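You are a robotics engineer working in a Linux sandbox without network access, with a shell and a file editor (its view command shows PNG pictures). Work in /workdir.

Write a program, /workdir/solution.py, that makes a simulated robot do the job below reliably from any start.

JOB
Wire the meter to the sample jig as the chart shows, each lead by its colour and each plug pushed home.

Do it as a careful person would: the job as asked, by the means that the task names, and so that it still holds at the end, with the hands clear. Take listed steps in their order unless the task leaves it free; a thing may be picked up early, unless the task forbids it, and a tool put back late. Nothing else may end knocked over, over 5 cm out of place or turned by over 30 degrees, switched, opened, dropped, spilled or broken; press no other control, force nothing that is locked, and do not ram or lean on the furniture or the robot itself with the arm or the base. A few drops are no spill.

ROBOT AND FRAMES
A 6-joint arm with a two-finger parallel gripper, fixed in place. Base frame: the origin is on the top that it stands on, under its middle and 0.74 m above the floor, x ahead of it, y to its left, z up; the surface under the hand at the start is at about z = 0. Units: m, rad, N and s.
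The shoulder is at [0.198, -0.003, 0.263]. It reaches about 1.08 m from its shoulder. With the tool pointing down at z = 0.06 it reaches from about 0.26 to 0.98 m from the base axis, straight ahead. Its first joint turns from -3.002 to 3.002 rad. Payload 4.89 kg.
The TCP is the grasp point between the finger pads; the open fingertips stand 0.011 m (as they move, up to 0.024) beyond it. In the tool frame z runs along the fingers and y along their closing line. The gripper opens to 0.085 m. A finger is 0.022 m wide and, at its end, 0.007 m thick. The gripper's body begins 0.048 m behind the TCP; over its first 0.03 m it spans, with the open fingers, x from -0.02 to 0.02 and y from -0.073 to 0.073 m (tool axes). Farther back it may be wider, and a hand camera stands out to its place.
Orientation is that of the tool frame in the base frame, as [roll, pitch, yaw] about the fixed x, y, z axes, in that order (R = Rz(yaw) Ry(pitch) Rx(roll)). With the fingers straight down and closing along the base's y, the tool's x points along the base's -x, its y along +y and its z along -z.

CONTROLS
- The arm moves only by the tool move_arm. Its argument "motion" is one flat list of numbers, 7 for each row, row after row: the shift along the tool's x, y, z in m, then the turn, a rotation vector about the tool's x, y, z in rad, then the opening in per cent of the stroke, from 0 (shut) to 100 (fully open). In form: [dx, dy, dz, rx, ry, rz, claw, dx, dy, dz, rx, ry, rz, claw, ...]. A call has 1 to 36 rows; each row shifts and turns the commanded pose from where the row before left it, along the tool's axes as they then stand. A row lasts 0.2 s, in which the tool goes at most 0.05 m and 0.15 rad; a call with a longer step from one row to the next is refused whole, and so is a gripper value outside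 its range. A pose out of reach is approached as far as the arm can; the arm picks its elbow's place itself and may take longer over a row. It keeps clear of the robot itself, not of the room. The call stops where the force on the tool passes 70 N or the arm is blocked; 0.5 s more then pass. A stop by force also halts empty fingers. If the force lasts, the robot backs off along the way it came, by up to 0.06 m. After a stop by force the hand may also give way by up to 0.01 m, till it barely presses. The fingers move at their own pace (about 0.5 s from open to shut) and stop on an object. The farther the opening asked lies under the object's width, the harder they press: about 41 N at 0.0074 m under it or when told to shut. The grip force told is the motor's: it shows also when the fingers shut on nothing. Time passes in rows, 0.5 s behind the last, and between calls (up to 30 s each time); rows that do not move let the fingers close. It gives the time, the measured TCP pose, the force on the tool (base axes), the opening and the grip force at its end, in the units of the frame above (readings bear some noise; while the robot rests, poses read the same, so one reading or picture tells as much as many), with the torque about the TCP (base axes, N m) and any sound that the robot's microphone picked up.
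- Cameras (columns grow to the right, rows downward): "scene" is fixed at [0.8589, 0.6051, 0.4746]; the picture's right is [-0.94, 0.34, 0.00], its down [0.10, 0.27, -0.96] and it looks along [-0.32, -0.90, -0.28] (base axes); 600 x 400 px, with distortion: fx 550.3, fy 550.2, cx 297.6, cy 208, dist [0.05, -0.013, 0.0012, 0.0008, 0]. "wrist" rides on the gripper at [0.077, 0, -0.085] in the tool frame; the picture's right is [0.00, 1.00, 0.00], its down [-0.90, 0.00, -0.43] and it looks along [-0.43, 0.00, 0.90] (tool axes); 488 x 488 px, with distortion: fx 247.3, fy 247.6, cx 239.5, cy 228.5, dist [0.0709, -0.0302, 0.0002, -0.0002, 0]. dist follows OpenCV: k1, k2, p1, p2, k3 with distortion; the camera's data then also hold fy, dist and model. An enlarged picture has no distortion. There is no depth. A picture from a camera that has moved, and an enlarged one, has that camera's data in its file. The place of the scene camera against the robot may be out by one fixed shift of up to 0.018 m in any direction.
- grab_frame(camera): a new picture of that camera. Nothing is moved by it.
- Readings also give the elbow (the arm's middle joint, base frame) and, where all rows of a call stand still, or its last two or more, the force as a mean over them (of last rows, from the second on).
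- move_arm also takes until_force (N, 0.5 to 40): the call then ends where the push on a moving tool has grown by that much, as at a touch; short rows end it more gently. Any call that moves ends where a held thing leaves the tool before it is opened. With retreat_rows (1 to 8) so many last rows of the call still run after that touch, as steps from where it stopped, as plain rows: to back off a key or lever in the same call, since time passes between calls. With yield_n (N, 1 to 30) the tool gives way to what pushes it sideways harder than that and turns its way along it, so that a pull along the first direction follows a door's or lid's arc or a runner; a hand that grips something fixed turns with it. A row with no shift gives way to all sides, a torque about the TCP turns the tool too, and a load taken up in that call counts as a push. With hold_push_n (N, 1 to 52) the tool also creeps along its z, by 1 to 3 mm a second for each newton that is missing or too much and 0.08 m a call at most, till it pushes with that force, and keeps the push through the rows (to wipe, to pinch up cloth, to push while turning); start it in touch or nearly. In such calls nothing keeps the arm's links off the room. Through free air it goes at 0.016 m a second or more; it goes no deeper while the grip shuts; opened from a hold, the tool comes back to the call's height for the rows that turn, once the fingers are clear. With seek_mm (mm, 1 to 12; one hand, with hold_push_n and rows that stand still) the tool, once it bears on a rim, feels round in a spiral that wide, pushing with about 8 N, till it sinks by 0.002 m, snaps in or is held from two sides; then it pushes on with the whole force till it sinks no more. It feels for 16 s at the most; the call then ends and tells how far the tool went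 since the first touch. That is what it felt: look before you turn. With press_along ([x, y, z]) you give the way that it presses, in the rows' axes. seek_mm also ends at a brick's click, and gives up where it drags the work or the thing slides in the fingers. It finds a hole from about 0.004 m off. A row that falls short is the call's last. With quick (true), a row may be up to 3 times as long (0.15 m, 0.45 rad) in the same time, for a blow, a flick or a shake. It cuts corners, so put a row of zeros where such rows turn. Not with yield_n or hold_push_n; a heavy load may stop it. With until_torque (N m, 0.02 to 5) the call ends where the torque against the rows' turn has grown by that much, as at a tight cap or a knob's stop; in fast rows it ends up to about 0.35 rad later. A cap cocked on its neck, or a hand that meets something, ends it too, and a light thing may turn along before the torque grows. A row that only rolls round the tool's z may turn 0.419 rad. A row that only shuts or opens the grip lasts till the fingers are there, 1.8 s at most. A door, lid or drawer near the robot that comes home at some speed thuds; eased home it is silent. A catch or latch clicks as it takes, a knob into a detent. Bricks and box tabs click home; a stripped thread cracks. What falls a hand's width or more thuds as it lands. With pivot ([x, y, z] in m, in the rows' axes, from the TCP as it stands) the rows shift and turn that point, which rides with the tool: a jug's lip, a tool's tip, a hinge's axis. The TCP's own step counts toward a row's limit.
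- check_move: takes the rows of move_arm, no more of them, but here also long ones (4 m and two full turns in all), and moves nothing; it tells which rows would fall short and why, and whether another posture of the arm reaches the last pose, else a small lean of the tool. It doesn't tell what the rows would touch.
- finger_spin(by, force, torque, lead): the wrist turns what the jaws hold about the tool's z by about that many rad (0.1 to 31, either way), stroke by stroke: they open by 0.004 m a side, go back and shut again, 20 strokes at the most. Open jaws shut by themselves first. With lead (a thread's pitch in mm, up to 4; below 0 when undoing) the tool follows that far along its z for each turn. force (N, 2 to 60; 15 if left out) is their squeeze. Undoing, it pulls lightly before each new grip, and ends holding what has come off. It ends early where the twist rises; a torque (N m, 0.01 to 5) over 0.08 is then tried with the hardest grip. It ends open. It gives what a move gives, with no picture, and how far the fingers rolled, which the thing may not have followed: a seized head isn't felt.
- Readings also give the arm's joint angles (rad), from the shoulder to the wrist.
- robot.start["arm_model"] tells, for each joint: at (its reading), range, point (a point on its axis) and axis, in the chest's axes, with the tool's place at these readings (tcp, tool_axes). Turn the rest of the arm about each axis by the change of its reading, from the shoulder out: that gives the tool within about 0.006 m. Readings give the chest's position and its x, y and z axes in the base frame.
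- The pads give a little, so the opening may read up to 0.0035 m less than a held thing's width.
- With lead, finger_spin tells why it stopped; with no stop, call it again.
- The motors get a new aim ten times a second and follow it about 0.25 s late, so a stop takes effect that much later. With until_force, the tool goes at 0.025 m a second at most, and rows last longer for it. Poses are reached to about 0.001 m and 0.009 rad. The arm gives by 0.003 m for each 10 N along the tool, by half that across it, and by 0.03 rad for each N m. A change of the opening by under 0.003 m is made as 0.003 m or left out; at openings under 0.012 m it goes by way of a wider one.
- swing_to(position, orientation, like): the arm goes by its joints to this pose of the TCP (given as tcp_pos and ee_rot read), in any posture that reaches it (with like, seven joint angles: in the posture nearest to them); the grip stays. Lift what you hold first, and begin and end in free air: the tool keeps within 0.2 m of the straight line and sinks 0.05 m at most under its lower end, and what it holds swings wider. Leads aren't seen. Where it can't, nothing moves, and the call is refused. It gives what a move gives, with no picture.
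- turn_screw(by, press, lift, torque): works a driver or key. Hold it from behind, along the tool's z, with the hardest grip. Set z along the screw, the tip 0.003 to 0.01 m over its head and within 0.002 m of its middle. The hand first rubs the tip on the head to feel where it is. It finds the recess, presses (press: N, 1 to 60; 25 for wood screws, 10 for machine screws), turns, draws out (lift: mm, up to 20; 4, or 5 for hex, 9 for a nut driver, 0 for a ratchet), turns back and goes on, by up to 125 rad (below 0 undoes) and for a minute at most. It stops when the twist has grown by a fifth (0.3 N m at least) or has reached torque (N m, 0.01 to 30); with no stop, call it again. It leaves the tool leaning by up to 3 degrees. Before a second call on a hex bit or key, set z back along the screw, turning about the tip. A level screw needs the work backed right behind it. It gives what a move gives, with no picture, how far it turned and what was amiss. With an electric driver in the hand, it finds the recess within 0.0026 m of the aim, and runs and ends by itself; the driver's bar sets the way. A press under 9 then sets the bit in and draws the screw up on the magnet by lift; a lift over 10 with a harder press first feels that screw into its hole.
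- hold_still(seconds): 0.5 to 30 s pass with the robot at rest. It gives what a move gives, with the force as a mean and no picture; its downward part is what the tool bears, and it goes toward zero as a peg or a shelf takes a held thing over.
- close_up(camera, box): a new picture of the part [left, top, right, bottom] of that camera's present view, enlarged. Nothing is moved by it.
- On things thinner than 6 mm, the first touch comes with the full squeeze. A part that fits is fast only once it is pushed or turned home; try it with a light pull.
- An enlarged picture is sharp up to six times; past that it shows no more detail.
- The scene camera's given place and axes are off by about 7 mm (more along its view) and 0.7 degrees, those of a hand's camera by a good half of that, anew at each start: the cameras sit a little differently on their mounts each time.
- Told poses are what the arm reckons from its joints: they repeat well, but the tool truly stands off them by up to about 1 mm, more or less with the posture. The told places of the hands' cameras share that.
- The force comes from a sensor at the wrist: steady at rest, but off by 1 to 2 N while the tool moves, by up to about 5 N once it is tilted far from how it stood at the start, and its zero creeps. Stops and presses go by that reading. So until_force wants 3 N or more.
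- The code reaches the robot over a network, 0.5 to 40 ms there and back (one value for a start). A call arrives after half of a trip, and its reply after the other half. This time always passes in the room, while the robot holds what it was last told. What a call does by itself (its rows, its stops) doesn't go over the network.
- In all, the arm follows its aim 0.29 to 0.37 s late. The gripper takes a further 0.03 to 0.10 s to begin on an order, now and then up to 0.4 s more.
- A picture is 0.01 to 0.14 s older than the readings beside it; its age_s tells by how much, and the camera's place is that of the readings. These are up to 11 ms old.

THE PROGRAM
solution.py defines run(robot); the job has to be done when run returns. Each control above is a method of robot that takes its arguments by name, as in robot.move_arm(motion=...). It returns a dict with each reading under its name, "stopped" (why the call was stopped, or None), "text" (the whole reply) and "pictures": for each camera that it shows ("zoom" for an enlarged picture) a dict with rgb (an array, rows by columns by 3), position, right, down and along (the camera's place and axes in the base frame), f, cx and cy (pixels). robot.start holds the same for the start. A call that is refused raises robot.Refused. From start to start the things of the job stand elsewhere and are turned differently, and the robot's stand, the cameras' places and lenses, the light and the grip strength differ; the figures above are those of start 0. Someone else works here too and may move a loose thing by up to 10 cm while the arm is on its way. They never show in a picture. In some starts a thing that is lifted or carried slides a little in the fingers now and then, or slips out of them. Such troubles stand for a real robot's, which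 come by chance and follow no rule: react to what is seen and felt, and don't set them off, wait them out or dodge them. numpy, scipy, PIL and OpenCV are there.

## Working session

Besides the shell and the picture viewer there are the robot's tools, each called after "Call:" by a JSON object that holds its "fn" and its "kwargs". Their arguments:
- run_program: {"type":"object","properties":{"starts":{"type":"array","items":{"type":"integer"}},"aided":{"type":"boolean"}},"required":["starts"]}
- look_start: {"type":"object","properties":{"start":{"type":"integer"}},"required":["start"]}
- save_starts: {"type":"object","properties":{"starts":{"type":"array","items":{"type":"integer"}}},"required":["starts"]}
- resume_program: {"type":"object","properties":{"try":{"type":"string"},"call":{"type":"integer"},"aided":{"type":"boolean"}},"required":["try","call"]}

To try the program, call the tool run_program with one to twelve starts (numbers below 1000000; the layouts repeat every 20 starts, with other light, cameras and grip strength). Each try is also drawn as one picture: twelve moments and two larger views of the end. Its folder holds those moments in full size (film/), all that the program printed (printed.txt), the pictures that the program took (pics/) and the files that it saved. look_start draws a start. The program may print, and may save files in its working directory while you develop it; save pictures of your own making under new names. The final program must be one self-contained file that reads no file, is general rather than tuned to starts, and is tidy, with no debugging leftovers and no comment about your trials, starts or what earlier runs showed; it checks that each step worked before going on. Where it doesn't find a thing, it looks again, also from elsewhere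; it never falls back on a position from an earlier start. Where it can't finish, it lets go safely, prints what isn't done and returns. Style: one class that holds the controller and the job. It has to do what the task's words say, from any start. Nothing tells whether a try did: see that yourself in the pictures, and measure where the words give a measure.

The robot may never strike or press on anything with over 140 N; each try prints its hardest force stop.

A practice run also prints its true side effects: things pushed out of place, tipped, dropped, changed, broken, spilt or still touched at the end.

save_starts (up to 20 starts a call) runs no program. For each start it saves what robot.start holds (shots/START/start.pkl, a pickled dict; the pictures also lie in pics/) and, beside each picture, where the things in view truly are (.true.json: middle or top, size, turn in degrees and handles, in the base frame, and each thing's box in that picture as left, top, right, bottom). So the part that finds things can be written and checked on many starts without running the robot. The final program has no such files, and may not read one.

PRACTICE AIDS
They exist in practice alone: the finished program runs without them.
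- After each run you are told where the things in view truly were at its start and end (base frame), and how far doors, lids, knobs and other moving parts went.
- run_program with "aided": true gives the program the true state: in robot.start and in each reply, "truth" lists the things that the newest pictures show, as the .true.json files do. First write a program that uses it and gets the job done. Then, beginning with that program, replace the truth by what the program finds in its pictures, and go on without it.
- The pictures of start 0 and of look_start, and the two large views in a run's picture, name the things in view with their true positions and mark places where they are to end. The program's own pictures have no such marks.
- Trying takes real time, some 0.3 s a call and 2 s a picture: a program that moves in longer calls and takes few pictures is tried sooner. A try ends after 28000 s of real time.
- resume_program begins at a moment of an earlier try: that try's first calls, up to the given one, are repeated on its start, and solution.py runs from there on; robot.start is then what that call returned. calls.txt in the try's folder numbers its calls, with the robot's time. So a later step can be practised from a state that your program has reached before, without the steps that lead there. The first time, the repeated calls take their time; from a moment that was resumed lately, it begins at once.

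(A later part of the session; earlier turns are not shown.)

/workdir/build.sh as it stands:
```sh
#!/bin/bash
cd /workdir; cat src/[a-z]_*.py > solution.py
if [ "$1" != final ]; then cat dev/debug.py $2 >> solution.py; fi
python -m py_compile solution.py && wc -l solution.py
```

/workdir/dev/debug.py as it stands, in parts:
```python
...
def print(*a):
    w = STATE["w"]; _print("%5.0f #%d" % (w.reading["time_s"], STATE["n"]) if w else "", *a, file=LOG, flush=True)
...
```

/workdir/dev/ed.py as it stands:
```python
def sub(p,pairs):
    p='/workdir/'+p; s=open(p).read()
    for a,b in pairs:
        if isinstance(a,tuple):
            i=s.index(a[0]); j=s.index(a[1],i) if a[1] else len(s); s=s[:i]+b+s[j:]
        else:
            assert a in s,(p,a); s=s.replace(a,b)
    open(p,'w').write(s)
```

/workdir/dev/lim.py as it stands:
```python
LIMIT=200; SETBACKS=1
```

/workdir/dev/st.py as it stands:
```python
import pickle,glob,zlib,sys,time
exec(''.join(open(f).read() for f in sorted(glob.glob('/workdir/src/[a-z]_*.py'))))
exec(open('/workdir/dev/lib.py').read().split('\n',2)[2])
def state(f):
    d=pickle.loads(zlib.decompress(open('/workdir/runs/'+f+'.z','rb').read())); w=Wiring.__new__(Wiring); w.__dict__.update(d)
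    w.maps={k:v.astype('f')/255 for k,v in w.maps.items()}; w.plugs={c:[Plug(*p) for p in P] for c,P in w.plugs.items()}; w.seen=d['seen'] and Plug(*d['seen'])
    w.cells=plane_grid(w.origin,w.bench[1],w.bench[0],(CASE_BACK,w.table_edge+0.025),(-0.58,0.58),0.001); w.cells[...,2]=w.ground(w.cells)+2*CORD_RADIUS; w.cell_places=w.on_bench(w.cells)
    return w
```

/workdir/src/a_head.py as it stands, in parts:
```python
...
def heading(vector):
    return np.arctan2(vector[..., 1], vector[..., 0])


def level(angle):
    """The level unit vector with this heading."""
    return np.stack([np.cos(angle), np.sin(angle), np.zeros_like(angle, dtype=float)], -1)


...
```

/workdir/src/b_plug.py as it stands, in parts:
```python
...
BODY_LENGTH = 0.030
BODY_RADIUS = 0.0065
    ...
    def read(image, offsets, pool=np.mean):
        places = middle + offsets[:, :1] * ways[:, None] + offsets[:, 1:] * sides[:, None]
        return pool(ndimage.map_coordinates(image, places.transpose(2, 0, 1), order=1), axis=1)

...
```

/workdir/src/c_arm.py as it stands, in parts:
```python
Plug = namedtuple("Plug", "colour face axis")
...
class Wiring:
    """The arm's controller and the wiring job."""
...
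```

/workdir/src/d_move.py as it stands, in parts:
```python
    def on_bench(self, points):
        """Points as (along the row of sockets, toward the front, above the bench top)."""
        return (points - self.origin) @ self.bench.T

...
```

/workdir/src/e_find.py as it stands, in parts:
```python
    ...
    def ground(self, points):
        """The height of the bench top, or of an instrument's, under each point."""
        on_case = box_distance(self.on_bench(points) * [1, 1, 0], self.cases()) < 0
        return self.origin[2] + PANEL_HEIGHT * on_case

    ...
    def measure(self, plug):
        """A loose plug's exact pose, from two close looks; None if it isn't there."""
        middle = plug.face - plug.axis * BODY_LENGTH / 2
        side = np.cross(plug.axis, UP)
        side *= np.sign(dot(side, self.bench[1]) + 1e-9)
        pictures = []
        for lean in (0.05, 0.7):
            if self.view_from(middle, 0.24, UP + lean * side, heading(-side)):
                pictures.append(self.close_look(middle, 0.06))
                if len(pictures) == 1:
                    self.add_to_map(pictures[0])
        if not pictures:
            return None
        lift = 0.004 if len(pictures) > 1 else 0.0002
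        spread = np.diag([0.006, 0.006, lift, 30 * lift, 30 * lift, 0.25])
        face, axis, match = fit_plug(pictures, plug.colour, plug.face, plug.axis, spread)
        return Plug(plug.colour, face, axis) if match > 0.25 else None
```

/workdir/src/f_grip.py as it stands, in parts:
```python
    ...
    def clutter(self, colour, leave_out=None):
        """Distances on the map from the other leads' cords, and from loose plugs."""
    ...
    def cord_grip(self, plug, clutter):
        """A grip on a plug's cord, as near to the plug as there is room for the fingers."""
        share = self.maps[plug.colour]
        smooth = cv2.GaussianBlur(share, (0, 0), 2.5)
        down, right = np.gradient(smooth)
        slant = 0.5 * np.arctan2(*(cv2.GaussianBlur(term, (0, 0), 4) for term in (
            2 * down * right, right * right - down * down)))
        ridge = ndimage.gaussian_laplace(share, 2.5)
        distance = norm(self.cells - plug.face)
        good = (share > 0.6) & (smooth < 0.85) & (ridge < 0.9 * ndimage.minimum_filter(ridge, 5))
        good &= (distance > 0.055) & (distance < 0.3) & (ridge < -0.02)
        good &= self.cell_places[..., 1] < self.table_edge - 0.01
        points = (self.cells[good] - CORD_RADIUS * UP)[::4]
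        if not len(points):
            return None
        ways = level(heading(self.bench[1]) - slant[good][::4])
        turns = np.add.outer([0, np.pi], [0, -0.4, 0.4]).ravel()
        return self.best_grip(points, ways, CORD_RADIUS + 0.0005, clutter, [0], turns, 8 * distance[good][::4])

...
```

```bash
cd /workdir && python - <<'E'
exec(open('dev/ed.py').read())
sub('src/e_find.py',[('''        return Plug(plug.colour, face, axis) if match > 0.25 else None
''','''        if match < 0.25:
            return None
        middle = face - axis * BODY_LENGTH / 2
        lying = self.ground(middle) + BODY_RADIUS
        if middle[2] < lying + 0.001 and abs(axis[2]) < 0.13:
            axis = level(heading(axis))
            face = np.r_[middle[:2], lying] + axis * BODY_LENGTH / 2
        return Plug(plug.colour, face, axis)
''')])
E
echo "LIMIT=800; SETBACKS=3" > dev/lim.py; ./build.sh dev dev/lim.py; python - <<'E'
exec(open('/workdir/dev/st.py').read())
w=state('011_start13/state_095'); p=w.seen; p=Plug(p.colour,np.r_[p.face[:2],0.0058],level(heading(p.axis)))
cl=w.clutter(p.colour,p)
for f in (w.plugging_grip,w.shifting_grip,w.cord_grip):
    t=time.time(); print(f(p,cl),time.time()-t)
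cv2.imwrite('/workdir/o.png',np.clip(cl[0]*20000,0,255).astype('uint8'))
E
```

```text
1244 solution.py
None 0.0021948814392089844
Grip(cost=np.float64(0.7000000059604645), place=array([ 0.3657, -0.2808,  0.0278]), axes=array([[ 0.0651, -0.9979,  0.    ],
       [-0.9979, -0.0651,  0.    ],
       [ 0.    ,  0.    , -1.    ]]), opening=np.float64(0.0195), up=array([0., 0., 1.])) 0.009595870971679688
None 0.12606167793273926
```

```bash
cd /workdir && python - <<'E'
exec(open('/workdir/dev/st.py').read())
w=state('011_start13/state_095'); p=w.seen
for p in [p]+w.plugs['green']:
  cl=w.clutter(p.colour,p)
  orig=Wiring.best_grip
  def bg(self,points,ways,*a,**k):
    print(len(points), np.round(self.on_bench(points)[:3]*1000), np.degrees(heading(ways@self.bench.T))[:10].round())
    return orig(self,points,ways,*a,**k)
  Wiring.best_grip=bg
  print(w.on_bench(p.face),w.cord_grip(p,cl))
  Wiring.best_grip=orig
E
```

```text
161 [[ -20. -114.    2.]
 [ -21. -113.    2.]
 [  18. -113.    2.]] [ 89. 100. 109.  92.  81.  80.  72. 100. 102.  17.]
[0.1343 0.0858 0.0043] None
85 [[-237.   52.    2.]
 [-233.   52.    2.]
 [-229.   52.    2.]] [176. 177. 178. 178. 179. 179. 179. 179. 180.   1.]
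[-0.3109  0.0497  0.0065] None
94 [[-37.  71.   2.]
 [-33.  71.   2.]
 [-50.  72.   2.]] [178.   0. 176. 175. 176. 177. 179.   2.   5.   7.]
[0.2479 0.0883 0.0065] Grip(cost=np.float64(0.4407929569146917), place=array([ 0.3639, -0.2072,  0.024 ]), axes=array([[-0.1038, -0.9946,  0.    ],
       [-0.9946,  0.1038,  0.    ],
       [ 0.    ,  0.    , -1.    ]]), opening=np.float64(0.0115), up=array([0., 0., 1.]))
```

```bash
cd /workdir && python - <<'E'
exec(open('dev/ed.py').read())
sub('src/f_grip.py',[('''        good &= (distance > 0.055) & (distance < 0.3) & (ridge < -0.02)
        good &= self.cell_places[..., 1] < self.table_edge - 0.01
''','''        good &= (distance > 0.055) & (distance < 0.4) & (ridge < -0.02)
        good &= (self.cell_places[..., 1] < self.table_edge - 0.01) & (self.cell_places[..., 1] > -0.04)
''')])
E
./build.sh dev dev/lim.py
```

```text
1244 solution.py
```

Call:
{"fn": "run_program", "kwargs": {"starts": [9,17,5,13,0,1,2,3,4,10,14,15]}}

```text
start 9: the program ran to its end; ended at 601 s after 440 calls; force stops 0; side effects: none; picture: runs/012_start9/film.png
truly, at the start (base frame, m): red lead middle [0.548, -0.559, 0.003]; red plug middle [0.558, -0.827, 0.007], turned -7.0 degrees; red plug middle [0.539, -0.292, 0.007], turned -133.0 degrees; yellow lead middle [0.528, -0.488, 0.003]; yellow plug middle [0.527, -0.756, 0.006], turned -1.0 degrees; yellow plug middle [0.527, -0.22, 0.006], turned -179.0 degrees; blue lead middle [0.466, -0.565, 0.003]; blue plug middle [0.467, -0.833, 0.006], turned 0.0 degrees; blue plug middle [0.464, -0.297, 0.006], turned -179.0 degrees; black lead middle [0.436, -0.457, 0.003]; black plug middle [0.436, -0.725, 0.007], turned -173.0 degrees; black plug middle [0.436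, -0.189, 0.007], turned -177.0 degrees; green lead middle [0.41, -0.556, 0.003]; green plug middle [0.414, -0.824, 0.007], turned -176.0 degrees; green plug middle [0.405, -0.288, 0.007], turned -38.0 degrees; wiring chart middle [0.011, -0.489, 0.133], turned 99.0 degrees
truly, at the end (base frame, m): red lead middle [0.352, -0.6, 0.081]; red plug middle [0.33, -0.74, 0.062], turned -108.0 degrees; red plug middle [0.33, -0.44, 0.062], turned 2.0 degrees; yellow lead middle [0.288, -0.538, 0.096]; yellow plug middle [0.33, -0.695, 0.062], turned -149.0 degrees; yellow plug middle [0.33, -0.395, 0.062], turned 10.0 degrees; blue lead middle [0.311, -0.479, 0.097]; blue plug middle [0.33, -0.65, 0.062], turned 171.0 degrees; blue plug middle [0.33, -0.305, 0.062], turned 15.0 degrees; black lead middle [0.271, -0.427, 0.117]; black plug middle [0.33, -0.605, 0.062], turned -179.0 degrees; black plug middle [0.33, -0.26, 0.062], turned -63.0 degrees; green lead middle [0.34, -0.517, 0.096]; green plug middle [0.33, -0.56, 0.062], turned -177.0 degrees; green plug middle [0.33, -0.35, 0.062], turned -95.0 degrees
seated 10 real 1062 {'red': 0, 'yellow': 0, 'blue': 0, 'green': 0, 'black': 0}

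start 17: the program ran to its end; ended at 618 s after 449 calls; force stops 0; side effects: none; picture: runs/012_start17/film.png
truly, at the start (base frame, m): red lead middle [0.607, -0.478, 0.003]; red plug middle [0.615, -0.746, 0.007], turned -7.0 degrees; red plug middle [0.599, -0.21, 0.007], turned -114.0 degrees; yellow lead middle [0.553, -0.276, 0.003]; yellow plug middle [0.549, -0.544, 0.006], turned -1.0 degrees; yellow plug middle [0.555, -0.008, 0.006], turned 180.0 degrees; blue lead middle [0.518, -0.462, 0.003]; blue plug middle [0.504, -0.729, 0.006], turned -3.0 degrees; blue plug middle [0.531, -0.194, 0.006], turned 178.0 degrees; black lead middle [0.454, -0.427, 0.003]; black plug middle [0.412, -0.692, 0.006], turned -18.0 degrees; black plug middle [0.489, -0.162, 0.006], turned 171.0 degrees; green lead middle [0.48, -0.33, 0.003]; green plug middle [0.446, -0.596, 0.007], turned -180.0 degrees; green plug middle [0.515, -0.064, 0.007], turned -154.0 degrees; wiring chart middle [0.024, -0.435, 0.133], turned 86.0 degrees
truly, at the end (base frame, m): red lead middle [0.398, -0.424, 0.076]; red plug middle [0.38, -0.59, 0.062], turned -180.0 degrees; red plug middle [0.38, -0.29, 0.062], turned -63.0 degrees; yellow lead middle [0.399, -0.394, 0.063]; yellow plug middle [0.38, -0.545, 0.062], turned 175.0 degrees; yellow plug middle [0.38, -0.245, 0.062], turned 11.0 degrees; blue lead middle [0.337, -0.347, 0.093]; blue plug middle [0.38, -0.5, 0.062], turned -178.0 degrees; blue plug middle [0.38, -0.155, 0.062], turned 133.0 degrees; black lead middle [0.38, -0.317, 0.089]; black plug middle [0.38, -0.455, 0.062], turned 180.0 degrees; black plug middle [0.38, -0.11, 0.062], turned -90.0 degrees; green lead middle [0.402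, -0.299, 0.079]; green plug middle [0.38, -0.41, 0.065], turned -179.0 degrees; green plug middle [0.38, -0.2, 0.062], turned -47.0 degrees
seated 10 real 1184 {'red': 0, 'yellow': 0, 'blue': 0, 'green': 0, 'black': 0}

start 5: the program ran to its end; ended at 716 s after 491 calls; force stops 0; side effects: none; picture: runs/012_start5/film.png
truly, at the start (base frame, m): red lead middle [0.517, -0.543, 0.003]; red plug middle [0.524, -0.811, 0.007], turned -1.0 degrees; red plug middle [0.51, -0.275, 0.007], turned -169.0 degrees; yellow lead middle [0.554, -0.509, 0.003]; yellow plug middle [0.555, -0.777, 0.006], turned 0.0 degrees; yellow plug middle [0.553, -0.241, 0.006], turned -179.0 degrees; blue lead middle [0.536, -0.415, 0.003]; blue plug middle [0.583, -0.675, 0.006], turned 25.0 degrees; blue plug middle [0.528, -0.148, 0.007], turned -179.0 degrees; black lead middle [0.489, -0.423, 0.003]; black plug middle [0.486, -0.691, 0.007], turned -173.0 degrees; black plug middle [0.492, -0.155, 0.007], turned -177.0 degrees; green lead middle [0.456, -0.512, 0.003]; green plug middle [0.427, -0.778, 0.007], turned 168.0 degrees; green plug middle [0.473, -0.244, 0.007], turned -19.0 degrees; wiring chart middle [0.066, -0.542, 0.133], turned 92.0 degrees
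truly, at the end (base frame, m): red lead middle [0.396, -0.535, 0.087]; red plug middle [0.38, -0.69, 0.065], turned -176.0 degrees; red plug middle [0.38, -0.39, 0.062], turned -64.0 degrees; yellow lead middle [0.411, -0.487, 0.072]; yellow plug middle [0.38, -0.645, 0.062], turned 178.0 degrees; yellow plug middle [0.38, -0.345, 0.062], turned -64.0 degrees; blue lead middle [0.389, -0.438, 0.099]; blue plug middle [0.38, -0.6, 0.062], turned -119.0 degrees; blue plug middle [0.38, -0.255, 0.062], turned 8.0 degrees; black lead middle [0.325, -0.378, 0.14]; black plug middle [0.38, -0.555, 0.062], turned 179.0 degrees; black plug middle [0.38, -0.21, 0.062], turned -55.0 degrees; green lead middle [0.404, -0.462, 0.076]; green plug middle [0.38, -0.51, 0.062], turned -177.0 degrees; green plug middle [0.38, -0.3, 0.062], turned -42.0 degrees
seated 10 real 1300 {'red': 0, 'yellow': 0, 'blue': 0, 'green': 0, 'black': 0}

start 13: the program ran to its end; ended at 729 s after 510 calls; force stops 0; side effects: none; picture: runs/012_start13/film.png
truly, at the start (base frame, m): red lead middle [0.518, -0.498, 0.003]; red plug middle [0.523, -0.766, 0.007], turned -7.0 degrees; red plug middle [0.513, -0.23, 0.007], turned -114.0 degrees; yellow lead middle [0.485, -0.412, 0.003]; yellow plug middle [0.492, -0.68, 0.006], turned 1.0 degrees; yellow plug middle [0.477, -0.144, 0.006], turned -178.0 degrees; blue lead middle [0.435, -0.413, 0.003]; blue plug middle [0.433, -0.681, 0.006], turned -1.0 degrees; blue plug middle [0.435, -0.145, 0.006], turned -180.0 degrees; black lead middle [0.374, -0.506, 0.003]; black plug middle [0.363, -0.774, 0.007], turned -176.0 degrees; black plug middle [0.386, -0.239, 0.007], turned -180.0 degrees; green lead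 middle [0.35, -0.431, 0.003]; green plug middle [0.331, -0.699, 0.007], turned 179.0 degrees; green plug middle [0.367, -0.164, 0.007], turned -43.0 degrees; wiring chart middle [0.013, -0.493, 0.133], turned 95.0 degrees
truly, at the end (base frame, m): red lead middle [0.314, -0.481, 0.067]; red plug middle [0.28, -0.64, 0.062], turned -180.0 degrees; red plug middle [0.28, -0.34, 0.062], turned -64.0 degrees; yellow lead middle [0.3, -0.455, 0.08]; yellow plug middle [0.28, -0.595, 0.062], turned -133.0 degrees; yellow plug middle [0.28, -0.295, 0.062], turned 10.0 degrees; blue lead middle [0.302, -0.381, 0.074]; blue plug middle [0.28, -0.55, 0.062], turned 170.0 degrees; blue plug middle [0.28, -0.205, 0.062], turned -46.0 degrees; black lead middle [0.273, -0.356, 0.079]; black plug middle [0.28, -0.505, 0.062], turned -179.0 degrees; black plug middle [0.28, -0.16, 0.062], turned -95.0 degrees; green lead middle [0.307, -0.401, 0.075]; green plug middle [0.28, -0.46, 0.062], turned -180.0 degrees; green plug middle [0.28, -0.25, 0.062], turned -60.0 degrees
seated 10 real 1296 {'red': 0, 'yellow': 0, 'blue': 0, 'green': 0, 'black': 1}

start 0: the program ran to its end; ended at 575 s after 407 calls; force stops 0; side effects: none; picture: runs/012_start0/film.png
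truly, at the start (base frame, m): red lead middle [0.548, -0.596, 0.003]; red plug middle [0.549, -0.864, 0.007], turned -9.0 degrees; red plug middle [0.546, -0.328, 0.007], turned -135.0 degrees; yellow lead middle [0.572, -0.501, 0.003]; yellow plug middle [0.573, -0.769, 0.006], turned 0.0 degrees; yellow plug middle [0.571, -0.233, 0.006], turned -179.0 degrees; blue lead middle [0.436, -0.404, 0.003]; blue plug middle [0.48, -0.659, 0.006], turned -7.0 degrees; blue plug middle [0.4, -0.144, 0.006], turned -172.0 degrees; black lead middle [0.454, -0.494, 0.004]; black plug middle [0.446, -0.759, 0.006], turned 180.0 degrees; black plug middle [0.461, -0.229, 0.006], turned 6.0 degrees; green lead middle [0.391, -0.533, 0.003]; green plug middle [0.401, -0.801, 0.007], turned -174.0 degrees; green plug middle [0.382, -0.265, 0.007], turned -3.0 degrees; wiring chart middle [0.066, -0.514, 0.133], turned 91.0 degrees
truly, at the end (base frame, m): red lead middle [0.348, -0.577, 0.077]; red plug middle [0.33, -0.74, 0.062], turned -173.0 degrees; red plug middle [0.33, -0.44, 0.062], turned -68.0 degrees; yellow lead middle [0.366, -0.552, 0.068]; yellow plug middle [0.33, -0.695, 0.062], turned -135.0 degrees; yellow plug middle [0.33, -0.395, 0.062], turned 10.0 degrees; blue lead middle [0.265, -0.477, 0.118]; blue plug middle [0.33, -0.65, 0.062], turned -159.0 degrees; blue plug middle [0.33, -0.305, 0.062], turned -1.0 degrees; black lead middle [0.268, -0.426, 0.124]; black plug middle [0.33, -0.605, 0.062], turned -172.0 degrees; black plug middle [0.33, -0.26, 0.062], turned -52.0 degrees; green lead middle [0.391, -0.533, 0.003]; green plug middle [0.382, -0.265, 0.007], turned -2.0 degrees
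seated 8 real 959 {'red': 0, 'yellow': 0, 'blue': 0, 'green': 4, 'black': 0}

start 1: the program ran to its end; ended at 552 s after 397 calls; force stops 0; side effects: none; picture: runs/012_start1/film.png
truly, at the start (base frame, m): red lead middle [0.607, -0.458, 0.003]; red plug middle [0.596, -0.726, 0.007], turned -11.0 degrees; red plug middle [0.619, -0.19, 0.007], turned -118.0 degrees; yellow lead middle [0.433, -0.557, 0.003]; yellow plug middle [0.431, -0.825, 0.006], turned -1.0 degrees; yellow plug middle [0.434, -0.289, 0.006], turned 179.0 degrees; blue lead middle [0.537, -0.452, 0.003]; blue plug middle [0.541, -0.72, 0.006], turned 0.0 degrees; blue plug middle [0.533, -0.184, 0.006], turned -179.0 degrees; black lead middle [0.444, -0.354, 0.003]; black plug middle [0.471, -0.621, 0.007], turned -164.0 degrees; black plug middle [0.415, -0.088, 0.007], turned -171.0 degrees; green lead middle [0.479, -0.457, 0.003]; green plug middle [0.498, -0.724, 0.007], turned -172.0 degrees; green plug middle [0.458, -0.19, 0.007], turned -116.0 degrees; wiring chart middle [0.126, -0.354, 0.133], turned 92.0 degrees
truly, at the end (base frame, m): red lead middle [0.402, -0.545, 0.081]; red plug middle [0.38, -0.39, 0.062], turned 2.0 degrees; yellow lead middle [0.433, -0.557, 0.003]; yellow plug middle [0.431, -0.825, 0.006], turned -1.0 degrees; yellow plug middle [0.434, -0.289, 0.007], turned 179.0 degrees; blue lead middle [0.377, -0.414, 0.093]; blue plug middle [0.38, -0.255, 0.062], turned -78.0 degrees; black lead middle [0.33, -0.392, 0.139]; black plug middle [0.38, -0.555, 0.062], turned -113.0 degrees; black plug middle [0.38, -0.21, 0.062], turned 0.0 degrees; green lead middle [0.401, -0.453, 0.074]; green plug middle [0.38,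 -0.51, 0.062], turned -97.0 degrees; green plug middle [0.38, -0.3, 0.062], turned -3.0 degrees; wiring chart middle [0.126, -0.354, 0.133], turned 92.0 degrees
seated 8 real 986 {'red': 0, 'yellow': 4, 'blue': 0, 'green': 0, 'black': 0}

start 2: the program ran to its end; ended at 712 s after 501 calls; force stops 0; side effects: none; picture: runs/012_start2/film.png
truly, at the start (base frame, m): red lead middle [0.574, -0.362, 0.003]; red plug middle [0.613, -0.612, 0.006], turned 166.0 degrees; red plug middle [0.522, -0.109, 0.006], turned -1.0 degrees; yellow lead middle [0.567, -0.462, 0.004]; yellow plug middle [0.568, -0.727, 0.006], turned -180.0 degrees; yellow plug middle [0.572, -0.199, 0.006], turned 12.0 degrees; blue lead middle [0.624, -0.506, 0.002]; blue plug middle [0.587, -0.761, 0.006], turned -173.0 degrees; blue plug middle [0.612, -0.272, 0.006], turned 41.0 degrees; black lead middle [0.464, -0.549, 0.003]; black plug middle [0.434, -0.815, 0.007], turned -24.0 degrees; black plug middle [0.494, -0.283, 0.007], turned 178.0 degrees; green lead middle [0.442, -0.401, 0.003]; green plug middle [0.479, -0.664, 0.007], turned -164.0 degrees; green plug middle [0.428, -0.134, 0.006], turned 2.0 degrees; wiring chart middle [0.084, -0.481, 0.133], turned 83.0 degrees
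truly, at the end (base frame, m): red lead middle [0.398, -0.523, 0.063]; red plug middle [0.38, -0.69, 0.062], turned 163.0 degrees; red plug middle [0.38, -0.39, 0.062], turned 2.0 degrees; yellow lead middle [0.406, -0.502, 0.057]; yellow plug middle [0.38, -0.645, 0.062], turned -118.0 degrees; yellow plug middle [0.38, -0.345, 0.062], turned -8.0 degrees; blue lead middle [0.389, -0.461, 0.087]; blue plug middle [0.38, -0.6, 0.062], turned 173.0 degrees; blue plug middle [0.38, -0.255, 0.062], turned -99.0 degrees; black lead middle [0.394, -0.412, 0.085]; black plug middle [0.38, -0.555, 0.062], turned -177.0 degrees; black plug middle [0.38, -0.21, 0.062], turned -46.0 degrees; green lead middle [0.381, -0.36, 0.099]; green plug middle [0.38, -0.51, 0.062], turned -91.0 degrees; green plug middle [0.381, -0.3, 0.066], turned -90.0 degrees
seated 10 real 1382 {'red': 0, 'yellow': 0, 'blue': 0, 'green': 0, 'black': 2}

start 3: the program ran to its end; ended at 668 s after 467 calls; force stops 0; side effects: none; picture: runs/012_start3/film.png
truly, at the start (base frame, m): red lead middle [0.519, -0.427, 0.003]; red plug middle [0.514, -0.694, 0.006], turned 179.0 degrees; red plug middle [0.526, -0.159, 0.006], turned -1.0 degrees; yellow lead middle [0.472, -0.366, 0.003]; yellow plug middle [0.467, -0.633, 0.006], turned -2.0 degrees; yellow plug middle [0.477, -0.098, 0.006], turned 180.0 degrees; blue lead middle [0.436, -0.466, 0.005]; blue plug middle [0.386, -0.727, 0.006], turned 179.0 degrees; blue plug middle [0.54, -0.221, 0.006], turned -32.0 degrees; black lead middle [0.391, -0.367, 0.003]; black plug middle [0.403, -0.634, 0.007], turned 178.0 degrees; black plug middle [0.406, -0.101, 0.007], turned 171.0 degrees; green lead middle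 [0.362, -0.359, 0.003]; green plug middle [0.351, -0.627, 0.007], turned -178.0 degrees; green plug middle [0.372, -0.091, 0.007], turned -121.0 degrees
truly, at the end (base frame, m): red lead middle [0.31, -0.494, 0.077]; red plug middle [0.28, -0.64, 0.062], turned -128.0 degrees; red plug middle [0.28, -0.34, 0.062], turned 1.0 degrees; yellow lead middle [0.302, -0.448, 0.064]; yellow plug middle [0.28, -0.595, 0.062], turned -154.0 degrees; yellow plug middle [0.28, -0.295, 0.062], turned 2.0 degrees; blue lead middle [0.296, -0.37, 0.064]; blue plug middle [0.28, -0.55, 0.062], turned -172.0 degrees; blue plug middle [0.28, -0.205, 0.062], turned -7.0 degrees; black lead middle [0.274, -0.319, 0.115]; black plug middle [0.28, -0.505, 0.062], turned -177.0 degrees; black plug middle [0.28, -0.16, 0.062], turned -77.0 degrees; green lead middle [0.313, -0.347, 0.076]; green plug middle [0.28, -0.46, 0.062], turned -176.0 degrees; green plug middle [0.279, -0.25, 0.063], turned -60.0 degrees
seated 10 real 1297 {'red': 0, 'yellow': 0, 'blue': 0, 'green': 0, 'black': 0}

start 4: the program ran to its end; ended at 739 s after 518 calls; force stops 0; side effects: none; picture: runs/012_start4/film.png
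truly, at the start (base frame, m): red lead middle [0.559, -0.532, 0.003]; red plug middle [0.542, -0.799, 0.007], turned -12.0 degrees; red plug middle [0.575, -0.264, 0.007], turned -119.0 degrees; yellow lead middle [0.396, -0.395, 0.026]; yellow plug middle [0.434, -0.637, 0.006], turned 31.0 degrees; yellow plug middle [0.435, -0.143, 0.006], turned -2.0 degrees; blue lead middle [0.404, -0.549, 0.004]; blue plug middle [0.373, -0.81, 0.006], turned -7.0 degrees; blue plug middle [0.52, -0.321, 0.007], turned 132.0 degrees; black lead middle [0.456, -0.472, 0.004]; black plug middle [0.457, -0.738, 0.006], turned 5.0 degrees; black plug middle [0.465, -0.205, 0.006], turned 179.0 degrees; green lead middle [0.443, -0.585, 0.003]; green plug middle [0.487, -0.849, 0.007], turned -163.0 degrees; green plug middle [0.395, -0.322, 0.007], turned -170.0 degrees
truly, at the end (base frame, m): red lead middle [0.341, -0.59, 0.08]; red plug middle [0.33, -0.74, 0.062], turned -125.0 degrees; red plug middle [0.33, -0.44, 0.062], turned 1.0 degrees; yellow lead middle [0.329, -0.503, 0.076]; yellow plug middle [0.33, -0.695, 0.062], turned -58.0 degrees; yellow plug middle [0.33, -0.395, 0.062], turned -12.0 degrees; blue lead middle [0.334, -0.489, 0.09]; blue plug middle [0.33, -0.65, 0.062], turned 130.0 degrees; blue plug middle [0.33, -0.305, 0.062], turned 139.0 degrees; black lead middle [0.345, -0.439, 0.08]; black plug middle [0.33, -0.605, 0.062], turned -119.0 degrees; black plug middle [0.33, -0.26, 0.062], turned 7.0 degrees; green lead middle [0.356, -0.395, 0.082]; green plug middle [0.331, -0.56, 0.065], turned 23.0 degrees; green plug middle [0.33, -0.35, 0.062], turned 98.0 degrees
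seated 10 real 1393 {'red': 0, 'yellow': 0, 'blue': 0, 'green': 0, 'black': 0}

start 10: the program ran to its end; ended at 645 s after 440 calls; force stops 0; side effects: none; picture: runs/012_start10/film.png
truly, at the start (base frame, m): red lead middle [0.517, -0.57, 0.003]; red plug middle [0.418, -0.807, 0.006], turned 146.0 degrees; red plug middle [0.511, -0.309, 0.006], turned 12.0 degrees; yellow lead middle [0.452, -0.535, 0.004]; yellow plug middle [0.463, -0.793, 0.007], turned -10.0 degrees; yellow plug middle [0.455, -0.276, 0.006], turned 168.0 degrees; blue lead middle [0.483, -0.458, 0.003]; blue plug middle [0.495, -0.723, 0.01], turned -171.0 degrees; blue plug middle [0.518, -0.193, 0.006], turned -12.0 degrees; black lead middle [0.357, -0.378, 0.003]; black plug middle [0.376, -0.642, 0.007], turned -167.0 degrees; black plug middle [0.321, -0.122, 0.007], turned 27.0 degrees; green lead middle [0.374, -0.461, 0.003]; green plug middle [0.372, -0.729, 0.007], turned -176.0 degrees; green plug middle [0.376, -0.193, 0.007], turned -9.0 degrees; wiring chart middle [-0.077, -0.543, 0.133], turned 68.0 degrees
truly, at the end (base frame, m): red lead middle [0.319, -0.542, 0.067]; red plug middle [0.28, -0.69, 0.062], turned -124.0 degrees; red plug middle [0.28, -0.39, 0.062], turned 1.0 degrees; yellow lead middle [0.317, -0.496, 0.058]; yellow plug middle [0.28, -0.645, 0.062], turned 169.0 degrees; yellow plug middle [0.28, -0.345, 0.062], turned -61.0 degrees; blue lead middle [0.296, -0.433, 0.088]; blue plug middle [0.28, -0.6, 0.062], turned 159.0 degrees; blue plug middle [0.28, -0.255, 0.062], turned 27.0 degrees; black lead middle [0.22, -0.386, 0.106]; black plug middle [0.28, -0.555, 0.062], turned -133.0 degrees; black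 plug middle [0.28, -0.21, 0.062], turned 6.0 degrees; green lead middle [0.282, -0.421, 0.067]; green plug middle [0.28, -0.51, 0.062], turned -180.0 degrees; green plug middle [0.28, -0.3, 0.062], turned 120.0 degrees
seated 10 real 1238 {'red': 0, 'yellow': 0, 'blue': 0, 'green': 0, 'black': 0}

start 14: the program ran to its end; ended at 616 s after 441 calls; force stops 0; side effects: none; picture: runs/012_start14/film.png
truly, at the start (base frame, m): red lead middle [0.596, -0.504, 0.003]; red plug middle [0.589, -0.772, 0.007], turned -10.0 degrees; red plug middle [0.602, -0.236, 0.007], turned -117.0 degrees; yellow lead middle [0.555, -0.435, 0.003]; yellow plug middle [0.555, -0.703, 0.006], turned -1.0 degrees; yellow plug middle [0.555, -0.167, 0.006], turned -179.0 degrees; blue lead middle [0.521, -0.45, 0.003]; blue plug middle [0.521, -0.718, 0.006], turned -1.0 degrees; blue plug middle [0.521, -0.182, 0.006], turned -179.0 degrees; black lead middle [0.504, -0.558, 0.003]; black plug middle [0.502, -0.827, 0.007], turned -175.0 degrees; black plug middle [0.511, -0.29, 0.007], turned 179.0 degrees; green lead middle [0.472, -0.449, 0.003]; green plug middle [0.473, -0.717, 0.007], turned -176.0 degrees; green plug middle [0.469, -0.181, 0.007], turned -35.0 degrees
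truly, at the end (base frame, m): red lead middle [0.398, -0.55, 0.08]; red plug middle [0.38, -0.69, 0.062], turned -123.0 degrees; red plug middle [0.38, -0.39, 0.062], turned 0.0 degrees; yellow lead middle [0.404, -0.5, 0.065]; yellow plug middle [0.38, -0.645, 0.062], turned -151.0 degrees; yellow plug middle [0.38, -0.345, 0.062], turned 6.0 degrees; blue lead middle [0.324, -0.416, 0.126]; blue plug middle [0.38, -0.6, 0.062], turned 178.0 degrees; blue plug middle [0.38, -0.255, 0.062], turned -73.0 degrees; black lead middle [0.4, -0.404, 0.082]; black plug middle [0.38, -0.555, 0.062], turned -179.0 degrees; black plug middle [0.38, -0.21, 0.062], turned -70.0 degrees; green lead middle [0.399, -0.431, 0.081]; green plug middle [0.38, -0.51, 0.062], turned -117.0 degrees; green plug middle [0.38, -0.3, 0.062], turned -1.0 degrees
seated 10 real 1162 {'red': 0, 'yellow': 0, 'blue': 0, 'green': 0, 'black': 0}

start 15: the program ran to its end; ended at 641 s after 438 calls; force stops 0; side effects: none; picture: runs/012_start15/film.png
truly, at the start (base frame, m): red lead middle [0.576, -0.354, 0.003]; red plug middle [0.588, -0.622, 0.007], turned -6.0 degrees; red plug middle [0.564, -0.086, 0.007], turned -113.0 degrees; yellow lead middle [0.555, -0.435, 0.003]; yellow plug middle [0.555, -0.703, 0.006], turned -1.0 degrees; yellow plug middle [0.555, -0.167, 0.006], turned -179.0 degrees; blue lead middle [0.521, -0.45, 0.003]; blue plug middle [0.521, -0.718, 0.006], turned -1.0 degrees; blue plug middle [0.521, -0.182, 0.006], turned -179.0 degrees; black lead middle [0.488, -0.435, 0.003]; black plug middle [0.488, -0.703, 0.007], turned -174.0 degrees; black plug middle [0.488, -0.167, 0.007], turned -177.0 degrees; green lead middle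 [0.456, -0.477, 0.003]; green plug middle [0.453, -0.745, 0.007], turned -177.0 degrees; green plug middle [0.458, -0.209, 0.007], turned -36.0 degrees
truly, at the end (base frame, m): red lead middle [0.4, -0.529, 0.061]; red plug middle [0.38, -0.69, 0.062], turned 152.0 degrees; red plug middle [0.38, -0.39, 0.062], turned 1.0 degrees; yellow lead middle [0.371, -0.496, 0.102]; yellow plug middle [0.38, -0.645, 0.062], turned -148.0 degrees; yellow plug middle [0.38, -0.345, 0.063], turned 10.0 degrees; blue lead middle [0.391, -0.424, 0.088]; blue plug middle [0.38, -0.6, 0.062], turned 166.0 degrees; blue plug middle [0.38, -0.255, 0.062], turned -51.0 degrees; black lead middle [0.391, -0.39, 0.075]; black plug middle [0.38, -0.555, 0.062], turned 178.0 degrees; black plug middle [0.38, -0.21, 0.062], turned 39.0 degrees; green lead middle [0.442, -0.358, 0.102]; green plug middle [0.38, -0.51, 0.062], turned 63.0 degrees; green plug middle [0.38, -0.3, 0.062], turned -83.0 degrees
seated 10 real 1244 {'red': 0, 'yellow': 0, 'blue': 0, 'green': 0, 'black': 0}
```

```bash
cd /workdir; for s in 9 17 5 13 0 1 2 3 4 10 14 15; do echo == $s; grep -v -E "survey|next_plug|measure|in_hand|sight_held|> plug_in|take 0.01[23]|end \[" runs/012_start$s/log.txt | awk '/ enter /{e=$4; if ($4<8 || $NF=="True") print; next} / press /{ if ($NF=="False" || $4==40) print; next} {print}' | cut -c1-170; done
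```

```text
== 9
  468 #344 > shift_plug (green([225  75   6] h0 p0), grip(c1.85 [212  79  28] o31.0), [..])
  468 #344 free_place green([225 115   6] h0 p0) 
  478 #351 > lay_down (held(green f=[16.4  0.  20.9] tilt=-95.7), green([225 115   6] h0 p0))
== 17
  440 #320 enter 0.3 [-2.5, -2.0, -0.1] False
  479 #352 > pull_cord (green([-257   65    6] h-173 p0), grip(c1.63 [-55  86  25] o11.5))
  490 #357 take 0.0032 
  550 #399 press 28 0.0067 0.0067 5.8 [0.0, -1.7, -0.3] False
  552 #400 press 40 0.0067 0.0072 2.3 [-0.1, -2.0, 5.3] True
== 5
   90 #61 press 28 0.0063 0.0069 8.5 [2.5, 0.5, 1.7] False
   93 #62 press 40 0.0063 0.0075 1.0 [1.1, 0.9, 4.4] True
  200 #135 press 28 0.0063 0.0069 6.0 [5.1, 0.2, 0.6] False
  202 #136 press 40 0.0063 0.0069 4.5 [4.9, 1.1, 1.6] False
  223 #153 > shift_plug (red([195 144   6] h11 p0), grip(c0.70 [180 140  28] o19.5), [..])
  223 #153 free_place red([179 120   6] h0 p0) 
  235 #160 > lay_down (held(red f=[-14.5   0.   22.2] tilt=90.1), red([179 120   6] h0 p0))
  370 #255 > pull_cord (green([177  52   6] h-8 p0), grip(c1.33 [11 68 25] o11.5))
  381 #260 take 0.0036 
  519 #357 > shift_plug (blue([-223  209    6] h150 p0), grip(c0.70 [-210  202   28] o19.5), [..])
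  519 #357 free_place blue([-223  215    6] h180 p0) 
  530 #364 > lay_down (held(blue f=[-14.8   0.   21.9] tilt=89.9), blue([-223  215    6] h180 p0))
== 13
  110 #78 the black plug can't be got at
  132 #95 > shift_plug (black([135  86   6] h-2 p0), grip(c0.70 [120  87  28] o19.5), [..])
  132 #95 free_place black([135 115   6] h0 p0) 
  144 #102 > lay_down (held(black f=[-15.    0.   21.8] tilt=89.9), black([135 115   6] h0 p0))
  533 #370 press 28 0.0068 0.0068 5.8 [-3.2, -1.8, -1.2] False
  535 #371 press 40 0.0068 0.0075 0.5 [-3.6, -1.4, -1.3] True
  557 #388 > shift_plug (green([-310   50    6] h-175 p0), grip(c0.66 [-295   52   25] o24.2), [..])
  557 #388 free_place green([-316  115    6] h-180 p0) 
  568 #395 > lay_down (held(green f=[-14.8   0.   18.1] tilt=89.9), green([-316  115    6] h-180 p0))
  593 #414 > shift_plug (green([240  88   6] h6 p0), grip(c0.70 [225  87  28] o19.5), [..])
  593 #414 free_place green([240 115   6] h0 p0) 
  604 #421 > lay_down (held(green f=[-15.4   0.   21.5] tilt=90.1), green([240 115   6] h0 p0))
== 0
   88 #61 press 28 0.0065 0.0059 8.5 [-0.9, 1.2, 2.9] False
   91 #62 press 40 0.0065 0.0059 6.1 [-0.8, 2.1, 7.0] True
  247 #172 enter 1.6 [1.1, 1.3, 2.8] False
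  323 #222 press 28 0.0065 0.0065 9.6 [0.8, 1.5, 5.8] False
  327 #223 press 40 0.0065 0.0065 3.7 [2.3, 0.0, 4.7] True
  508 #354 the green plug can't be got at
  530 #371 the green plug can't be got at
  550 #388 the green plug can't be got at
  572 #405 the green plug can't be got at
  575 #407 ENOUGH
== 1
  488 #344 the yellow plug can't be got at
  508 #361 the yellow plug can't be got at
  529 #378 the yellow plug can't be got at
  549 #395 the yellow plug can't be got at
  552 #397 ENOUGH
== 2
  109 #78 > pull_cord (yellow([-310  193    6] h158 p0), grip(c0.45 [-258  171   25] o11.5))
  119 #83 take 0.0024 
  418 #294 the black plug wasn't seen from near
  440 #311 the black plug wasn't seen from near
  520 #366 > shift_plug (black([41 75  6] h0 p0), grip(c1.79 [26 75 28] o31.0), [..])
  520 #366 free_place black([ 41 115   6] h0 p0) 
  531 #373 > lay_down (held(black f=[16.1  0.  21.9] tilt=-90.2), black([ 41 115   6] h0 p0))
  696 #489 press 28 0.0059 0.0064 8.9 [-2.5, -0.5, -1.7] False
  699 #490 press 40 0.0059 0.0073 3.9 [-4.2, -1.1, -1.3] False
== 3
  109 #78 > shift_plug (blue([182 260   6] h26 p0), grip(c0.70 [168 254  28] o19.5), [..])
  109 #78 free_place blue([230 165   6] h0 p0) 
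  120 #85 > lay_down (held(blue f=[-15.3   0.   22.1] tilt=89.6), blue([230 165   6] h0 p0))
  527 #370 > pull_cord (green([-239   71    6] h-179 p0), grip(c1.76 [-19  80  25] o11.5))
  537 #375 take 0.0029 
  652 #455 press 28 0.006 0.006 3.1 [2.5, 0.8, -1.4] False
  654 #456 press 40 0.006 0.006 1.0 [1.2, 1.6, -0.9] True
== 4
  212 #154 > pull_cord (yellow([-146   71    6] h-173 p0), grip(c1.09 [-9 76 25] o11.5))
  223 #159 take 0.0032 
  354 #256 > shift_plug (black([-206  124    6] h171 p0), grip(c0.70 [-191  121   28] o19.5), [..])
  354 #256 free_place black([-198  160    6] h-180 p0) 
  365 #263 > lay_down (held(black f=[-14.7   0.   22. ] tilt=89.7), black([-198  160    6] h-180 p0))
  425 #303 press 28 0.0069 0.0069 8.8 [1.7, 0.3, -0.4] False
  428 #304 press 40 0.0069 0.0071 0.9 [2.0, 0.6, 2.3] True
  451 #321 > shift_plug (blue([-323   44    6] h-174 p0), grip(c0.00 [-308   45   25] o19.5), [..])
  451 #321 free_place blue([-332  115    6] h-180 p0) 
  464 #328 > lay_down (held(blue f=[-15.   0.  18.] tilt=89.9), blue([-332  115    6] h-180 p0))
  524 #368 press 28 0.0064 0.0069 9.0 [2.4, 0.4, -1.6] False
  528 #369 press 40 0.0064 0.0071 0.9 [2.6, 0.7, 2.0] True
  599 #424 > pull_cord (green([190  63   6] h-9 p0), grip(c1.13 [51 85 25] o11.5))
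  608 #429 take 0.0024 
== 10
  113 #78 > shift_plug (black([-161  103    6] h-173 p0), grip(c0.70 [-147  104   28] o19.5), [..])
  113 #78 free_place black([-161  120    6] h180 p0) 
  124 #85 > lay_down (held(black f=[-14.3   0.   21.7] tilt=89.5), black([-161  120    6] h180 p0))
== 14
  317 #230 > shift_plug (green([-238  101    6] h-179 p0), grip(c0.70 [-223  101   28] o19.5), [..])
  317 #230 free_place green([-238  175    6] h-180 p0) 
  329 #237 > lay_down (held(green f=[-15.    0.   21.9] tilt=90.1), green([-238  175    6] h-180 p0))
  548 #391 press 28 0.0064 0.0064 8.7 [-0.9, -2.2, 2.0] False
  551 #392 press 40 0.0064 0.0064 5.1 [-1.7, -2.3, 1.7] True
== 15
  306 #213 press 28 0.0068 0.0068 9.4 [0.3, 1.5, 3.0] False
  310 #214 press 40 0.0068 0.0076 0.3 [-0.9, 0.6, 3.1] True
  492 #345 > pull_cord (green([254  78   6] h0 p0), grip(c1.70 [41 85 25] o11.5))
  502 #350 take 0.0019 
```

```bash
cd /workdir && for s in 17 5 2 4; do echo == $s; grep -E "enter|press|plug_in" runs/012_start$s/log.txt | sed -e 's/ grip(.*o/ o/' | cut -c1-100 | awk '/plug_in/{printf "\n%s %s %s", $2,$5,$NF; next} /enter/{printf " | e %s %s", $4, $NF; next} {printf " | p%s w%s %s d%s %s", $4,$5,$6,$7,$NF}'; echo; done; cat runs/012_start4/calls.txt | tail -22 | tr '\n' ';'
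```

```text
== 17

#40 (yellow([355 6) | e 11.4 False | p28 w0.0067 0.0067 d4.0 True
#78 (yellow([-227 1) | e 8.5 False | p28 w0.0061 0.0061 d6.4 True
#116 (blue([-391 2) | e 10.7 False | p28 w0.0067 0.0067 d4.4 True
#154 (blue([199 8) | e 10.7 False | p28 w0.0064 0.0067 d4.2 True
#189 (red([-407 0) | e 9.2 False | p28 w0.0064 0.0064 d5.7 True
#227 (red([157 5) | e 10.3 False | p28 w0.0064 0.0064 d4.3 True
#265 (black([-353 3) | e 13.1 False | p28 w0.0061 0.0061 d6.6 True
#303 (black([164 9) | e 0.3 False | e 10.3 False | p28 w0.0067 0.0067 d4.5 True
#378 (green([-183 4) | e 10.9 False | p28 w0.0067 0.0067 d5.8 False | p40 w0.0067 0.0072 d2.3 True
#417 (green([302 7) | e 11.1 False | p28 w0.0064 0.0067 d4.5 True
== 5

#40 (black([-252 3) | e 9.8 False | p28 w0.0063 0.0069 d8.5 False | p40 w0.0063 0.0075 d1.0 True
#79 (black([308 9) | e 11.4 False | p28 w0.0069 0.0072 d2.7 True
#114 (red([-372 0) | e 9.0 False | p28 w0.0063 0.0069 d6.0 False | p40 w0.0063 0.0069 d4.5 False
#179 (red([180 5) | e 11.6 False | p28 w0.0069 0.0072 d2.6 True
#217 (green([-339 4) | e 11.0 False | p28 w0.0069 0.0069 d1.0 True
#281 (green([114 7) | e 12.2 False | p28 w0.0072 0.0072 d2.9 True
#319 (blue([315 8) | e 12.3 False | p28 w0.0069 0.0072 d2.4 True
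#383 (blue([-222 2) | e 11.5 False | p28 w0.0063 0.006 d1.2 True
#421 (yellow([-338 1) | e 12.8 False | p28 w0.0069 0.0072 d1.5 True
#459 (yellow([227 6) | e 10.3 False | p28 w0.0063 0.0069 d4.6 True
== 2

#40 (yellow([263 6) | e 12.0 False | p28 w0.0064 0.0068 d4.3 True
#104 (yellow([-292 1) | e 10.0 False | p28 w0.0064 0.0064 d5.7 True
#142 (red([354 5) | e 11.7 False | p28 w0.0068 0.0073 d0.4 True
#180 (red([-176 0) | e 11.3 False | p28 w0.0064 0.0064 d5.4 True
#218 (blue([-324 2) | e 10.4 False | p28 w0.0064 0.0068 d4.3 True
#256 (blue([166 8) | e 11.9 False | p28 w0.0068 0.0073 d2.2 True
#328 (black([-377 3) | e 11.4 False | p28 w0.0064 0.0064 d3.7 True
#392 (black([ 9) | e 10.8 False | p28 w0.0064 0.0068 d3.4 True
#430 (green([-208 4) | e 13.6 False | p28 w0.0064 0.0068 d3.3 True
#468 (green([344 7) | e 9.3 False | p28 w0.0059 0.0064 d8.9 False | p40 w0.0059 0.0073 d3.9 False
== 4

#40 (red([248 5) | e 12.7 False | p28 w0.0069 0.0071 d1.2 True
#78 (red([-314 0) | e 10.4 False | p28 w0.0064 0.0064 d2.6 True
#116 (yellow([369 6) | e 11.1 False | p28 w0.0064 0.006 d1.3 True
#180 (yellow([-95 1) | e 12.9 False | p28 w0.0064 0.0069 d1.4 True
#218 (black([308 9) | e 11.6 False | p28 w0.0069 0.0071 d3.3 True
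#282 (black([-200 3) | e 10.3 False | p28 w0.0069 0.0069 d8.8 False | p40 w0.0069 0.0071 d0.9 True
#347 (blue([-333 2) | e 9.9 False | p28 w0.0064 0.0069 d9.0 False | p40 w0.0064 0.0071 d0.9 True
#386 (blue([197 8) | e 10.9 False | p28 w0.0064 0.0069 d2.5 True
#447 (green([-374 4) | e 12.0 False | p28 w0.0069 0.0069 d3.0 True
#485 (green([153 7) | e 12.9 False | p28 w0.0069 0.0064 d1.4 True
497 712.5 s move_arm;498 713.7 s move_arm;499 715.1 s move_arm;500 715.9 s move_arm;501 715.9 s close_up;502 716.8 s move_arm;503 720.2 s move_arm;504 721.2 s move_arm;505 722.6 s move_arm;506 723.7 s move_arm;507 726.0 s move_arm;508 727.4 s move_arm;509 728.9 s move_arm;510 731.3 s move_arm;511 732.1 s move_arm;512 732.1 s close_up;513 735.0 s move_arm;514 735.8 s move_arm;515 735.8 s close_up;516 738.2 s move_arm;517 739.0 s move_arm;518 739.0 s close_up;
```

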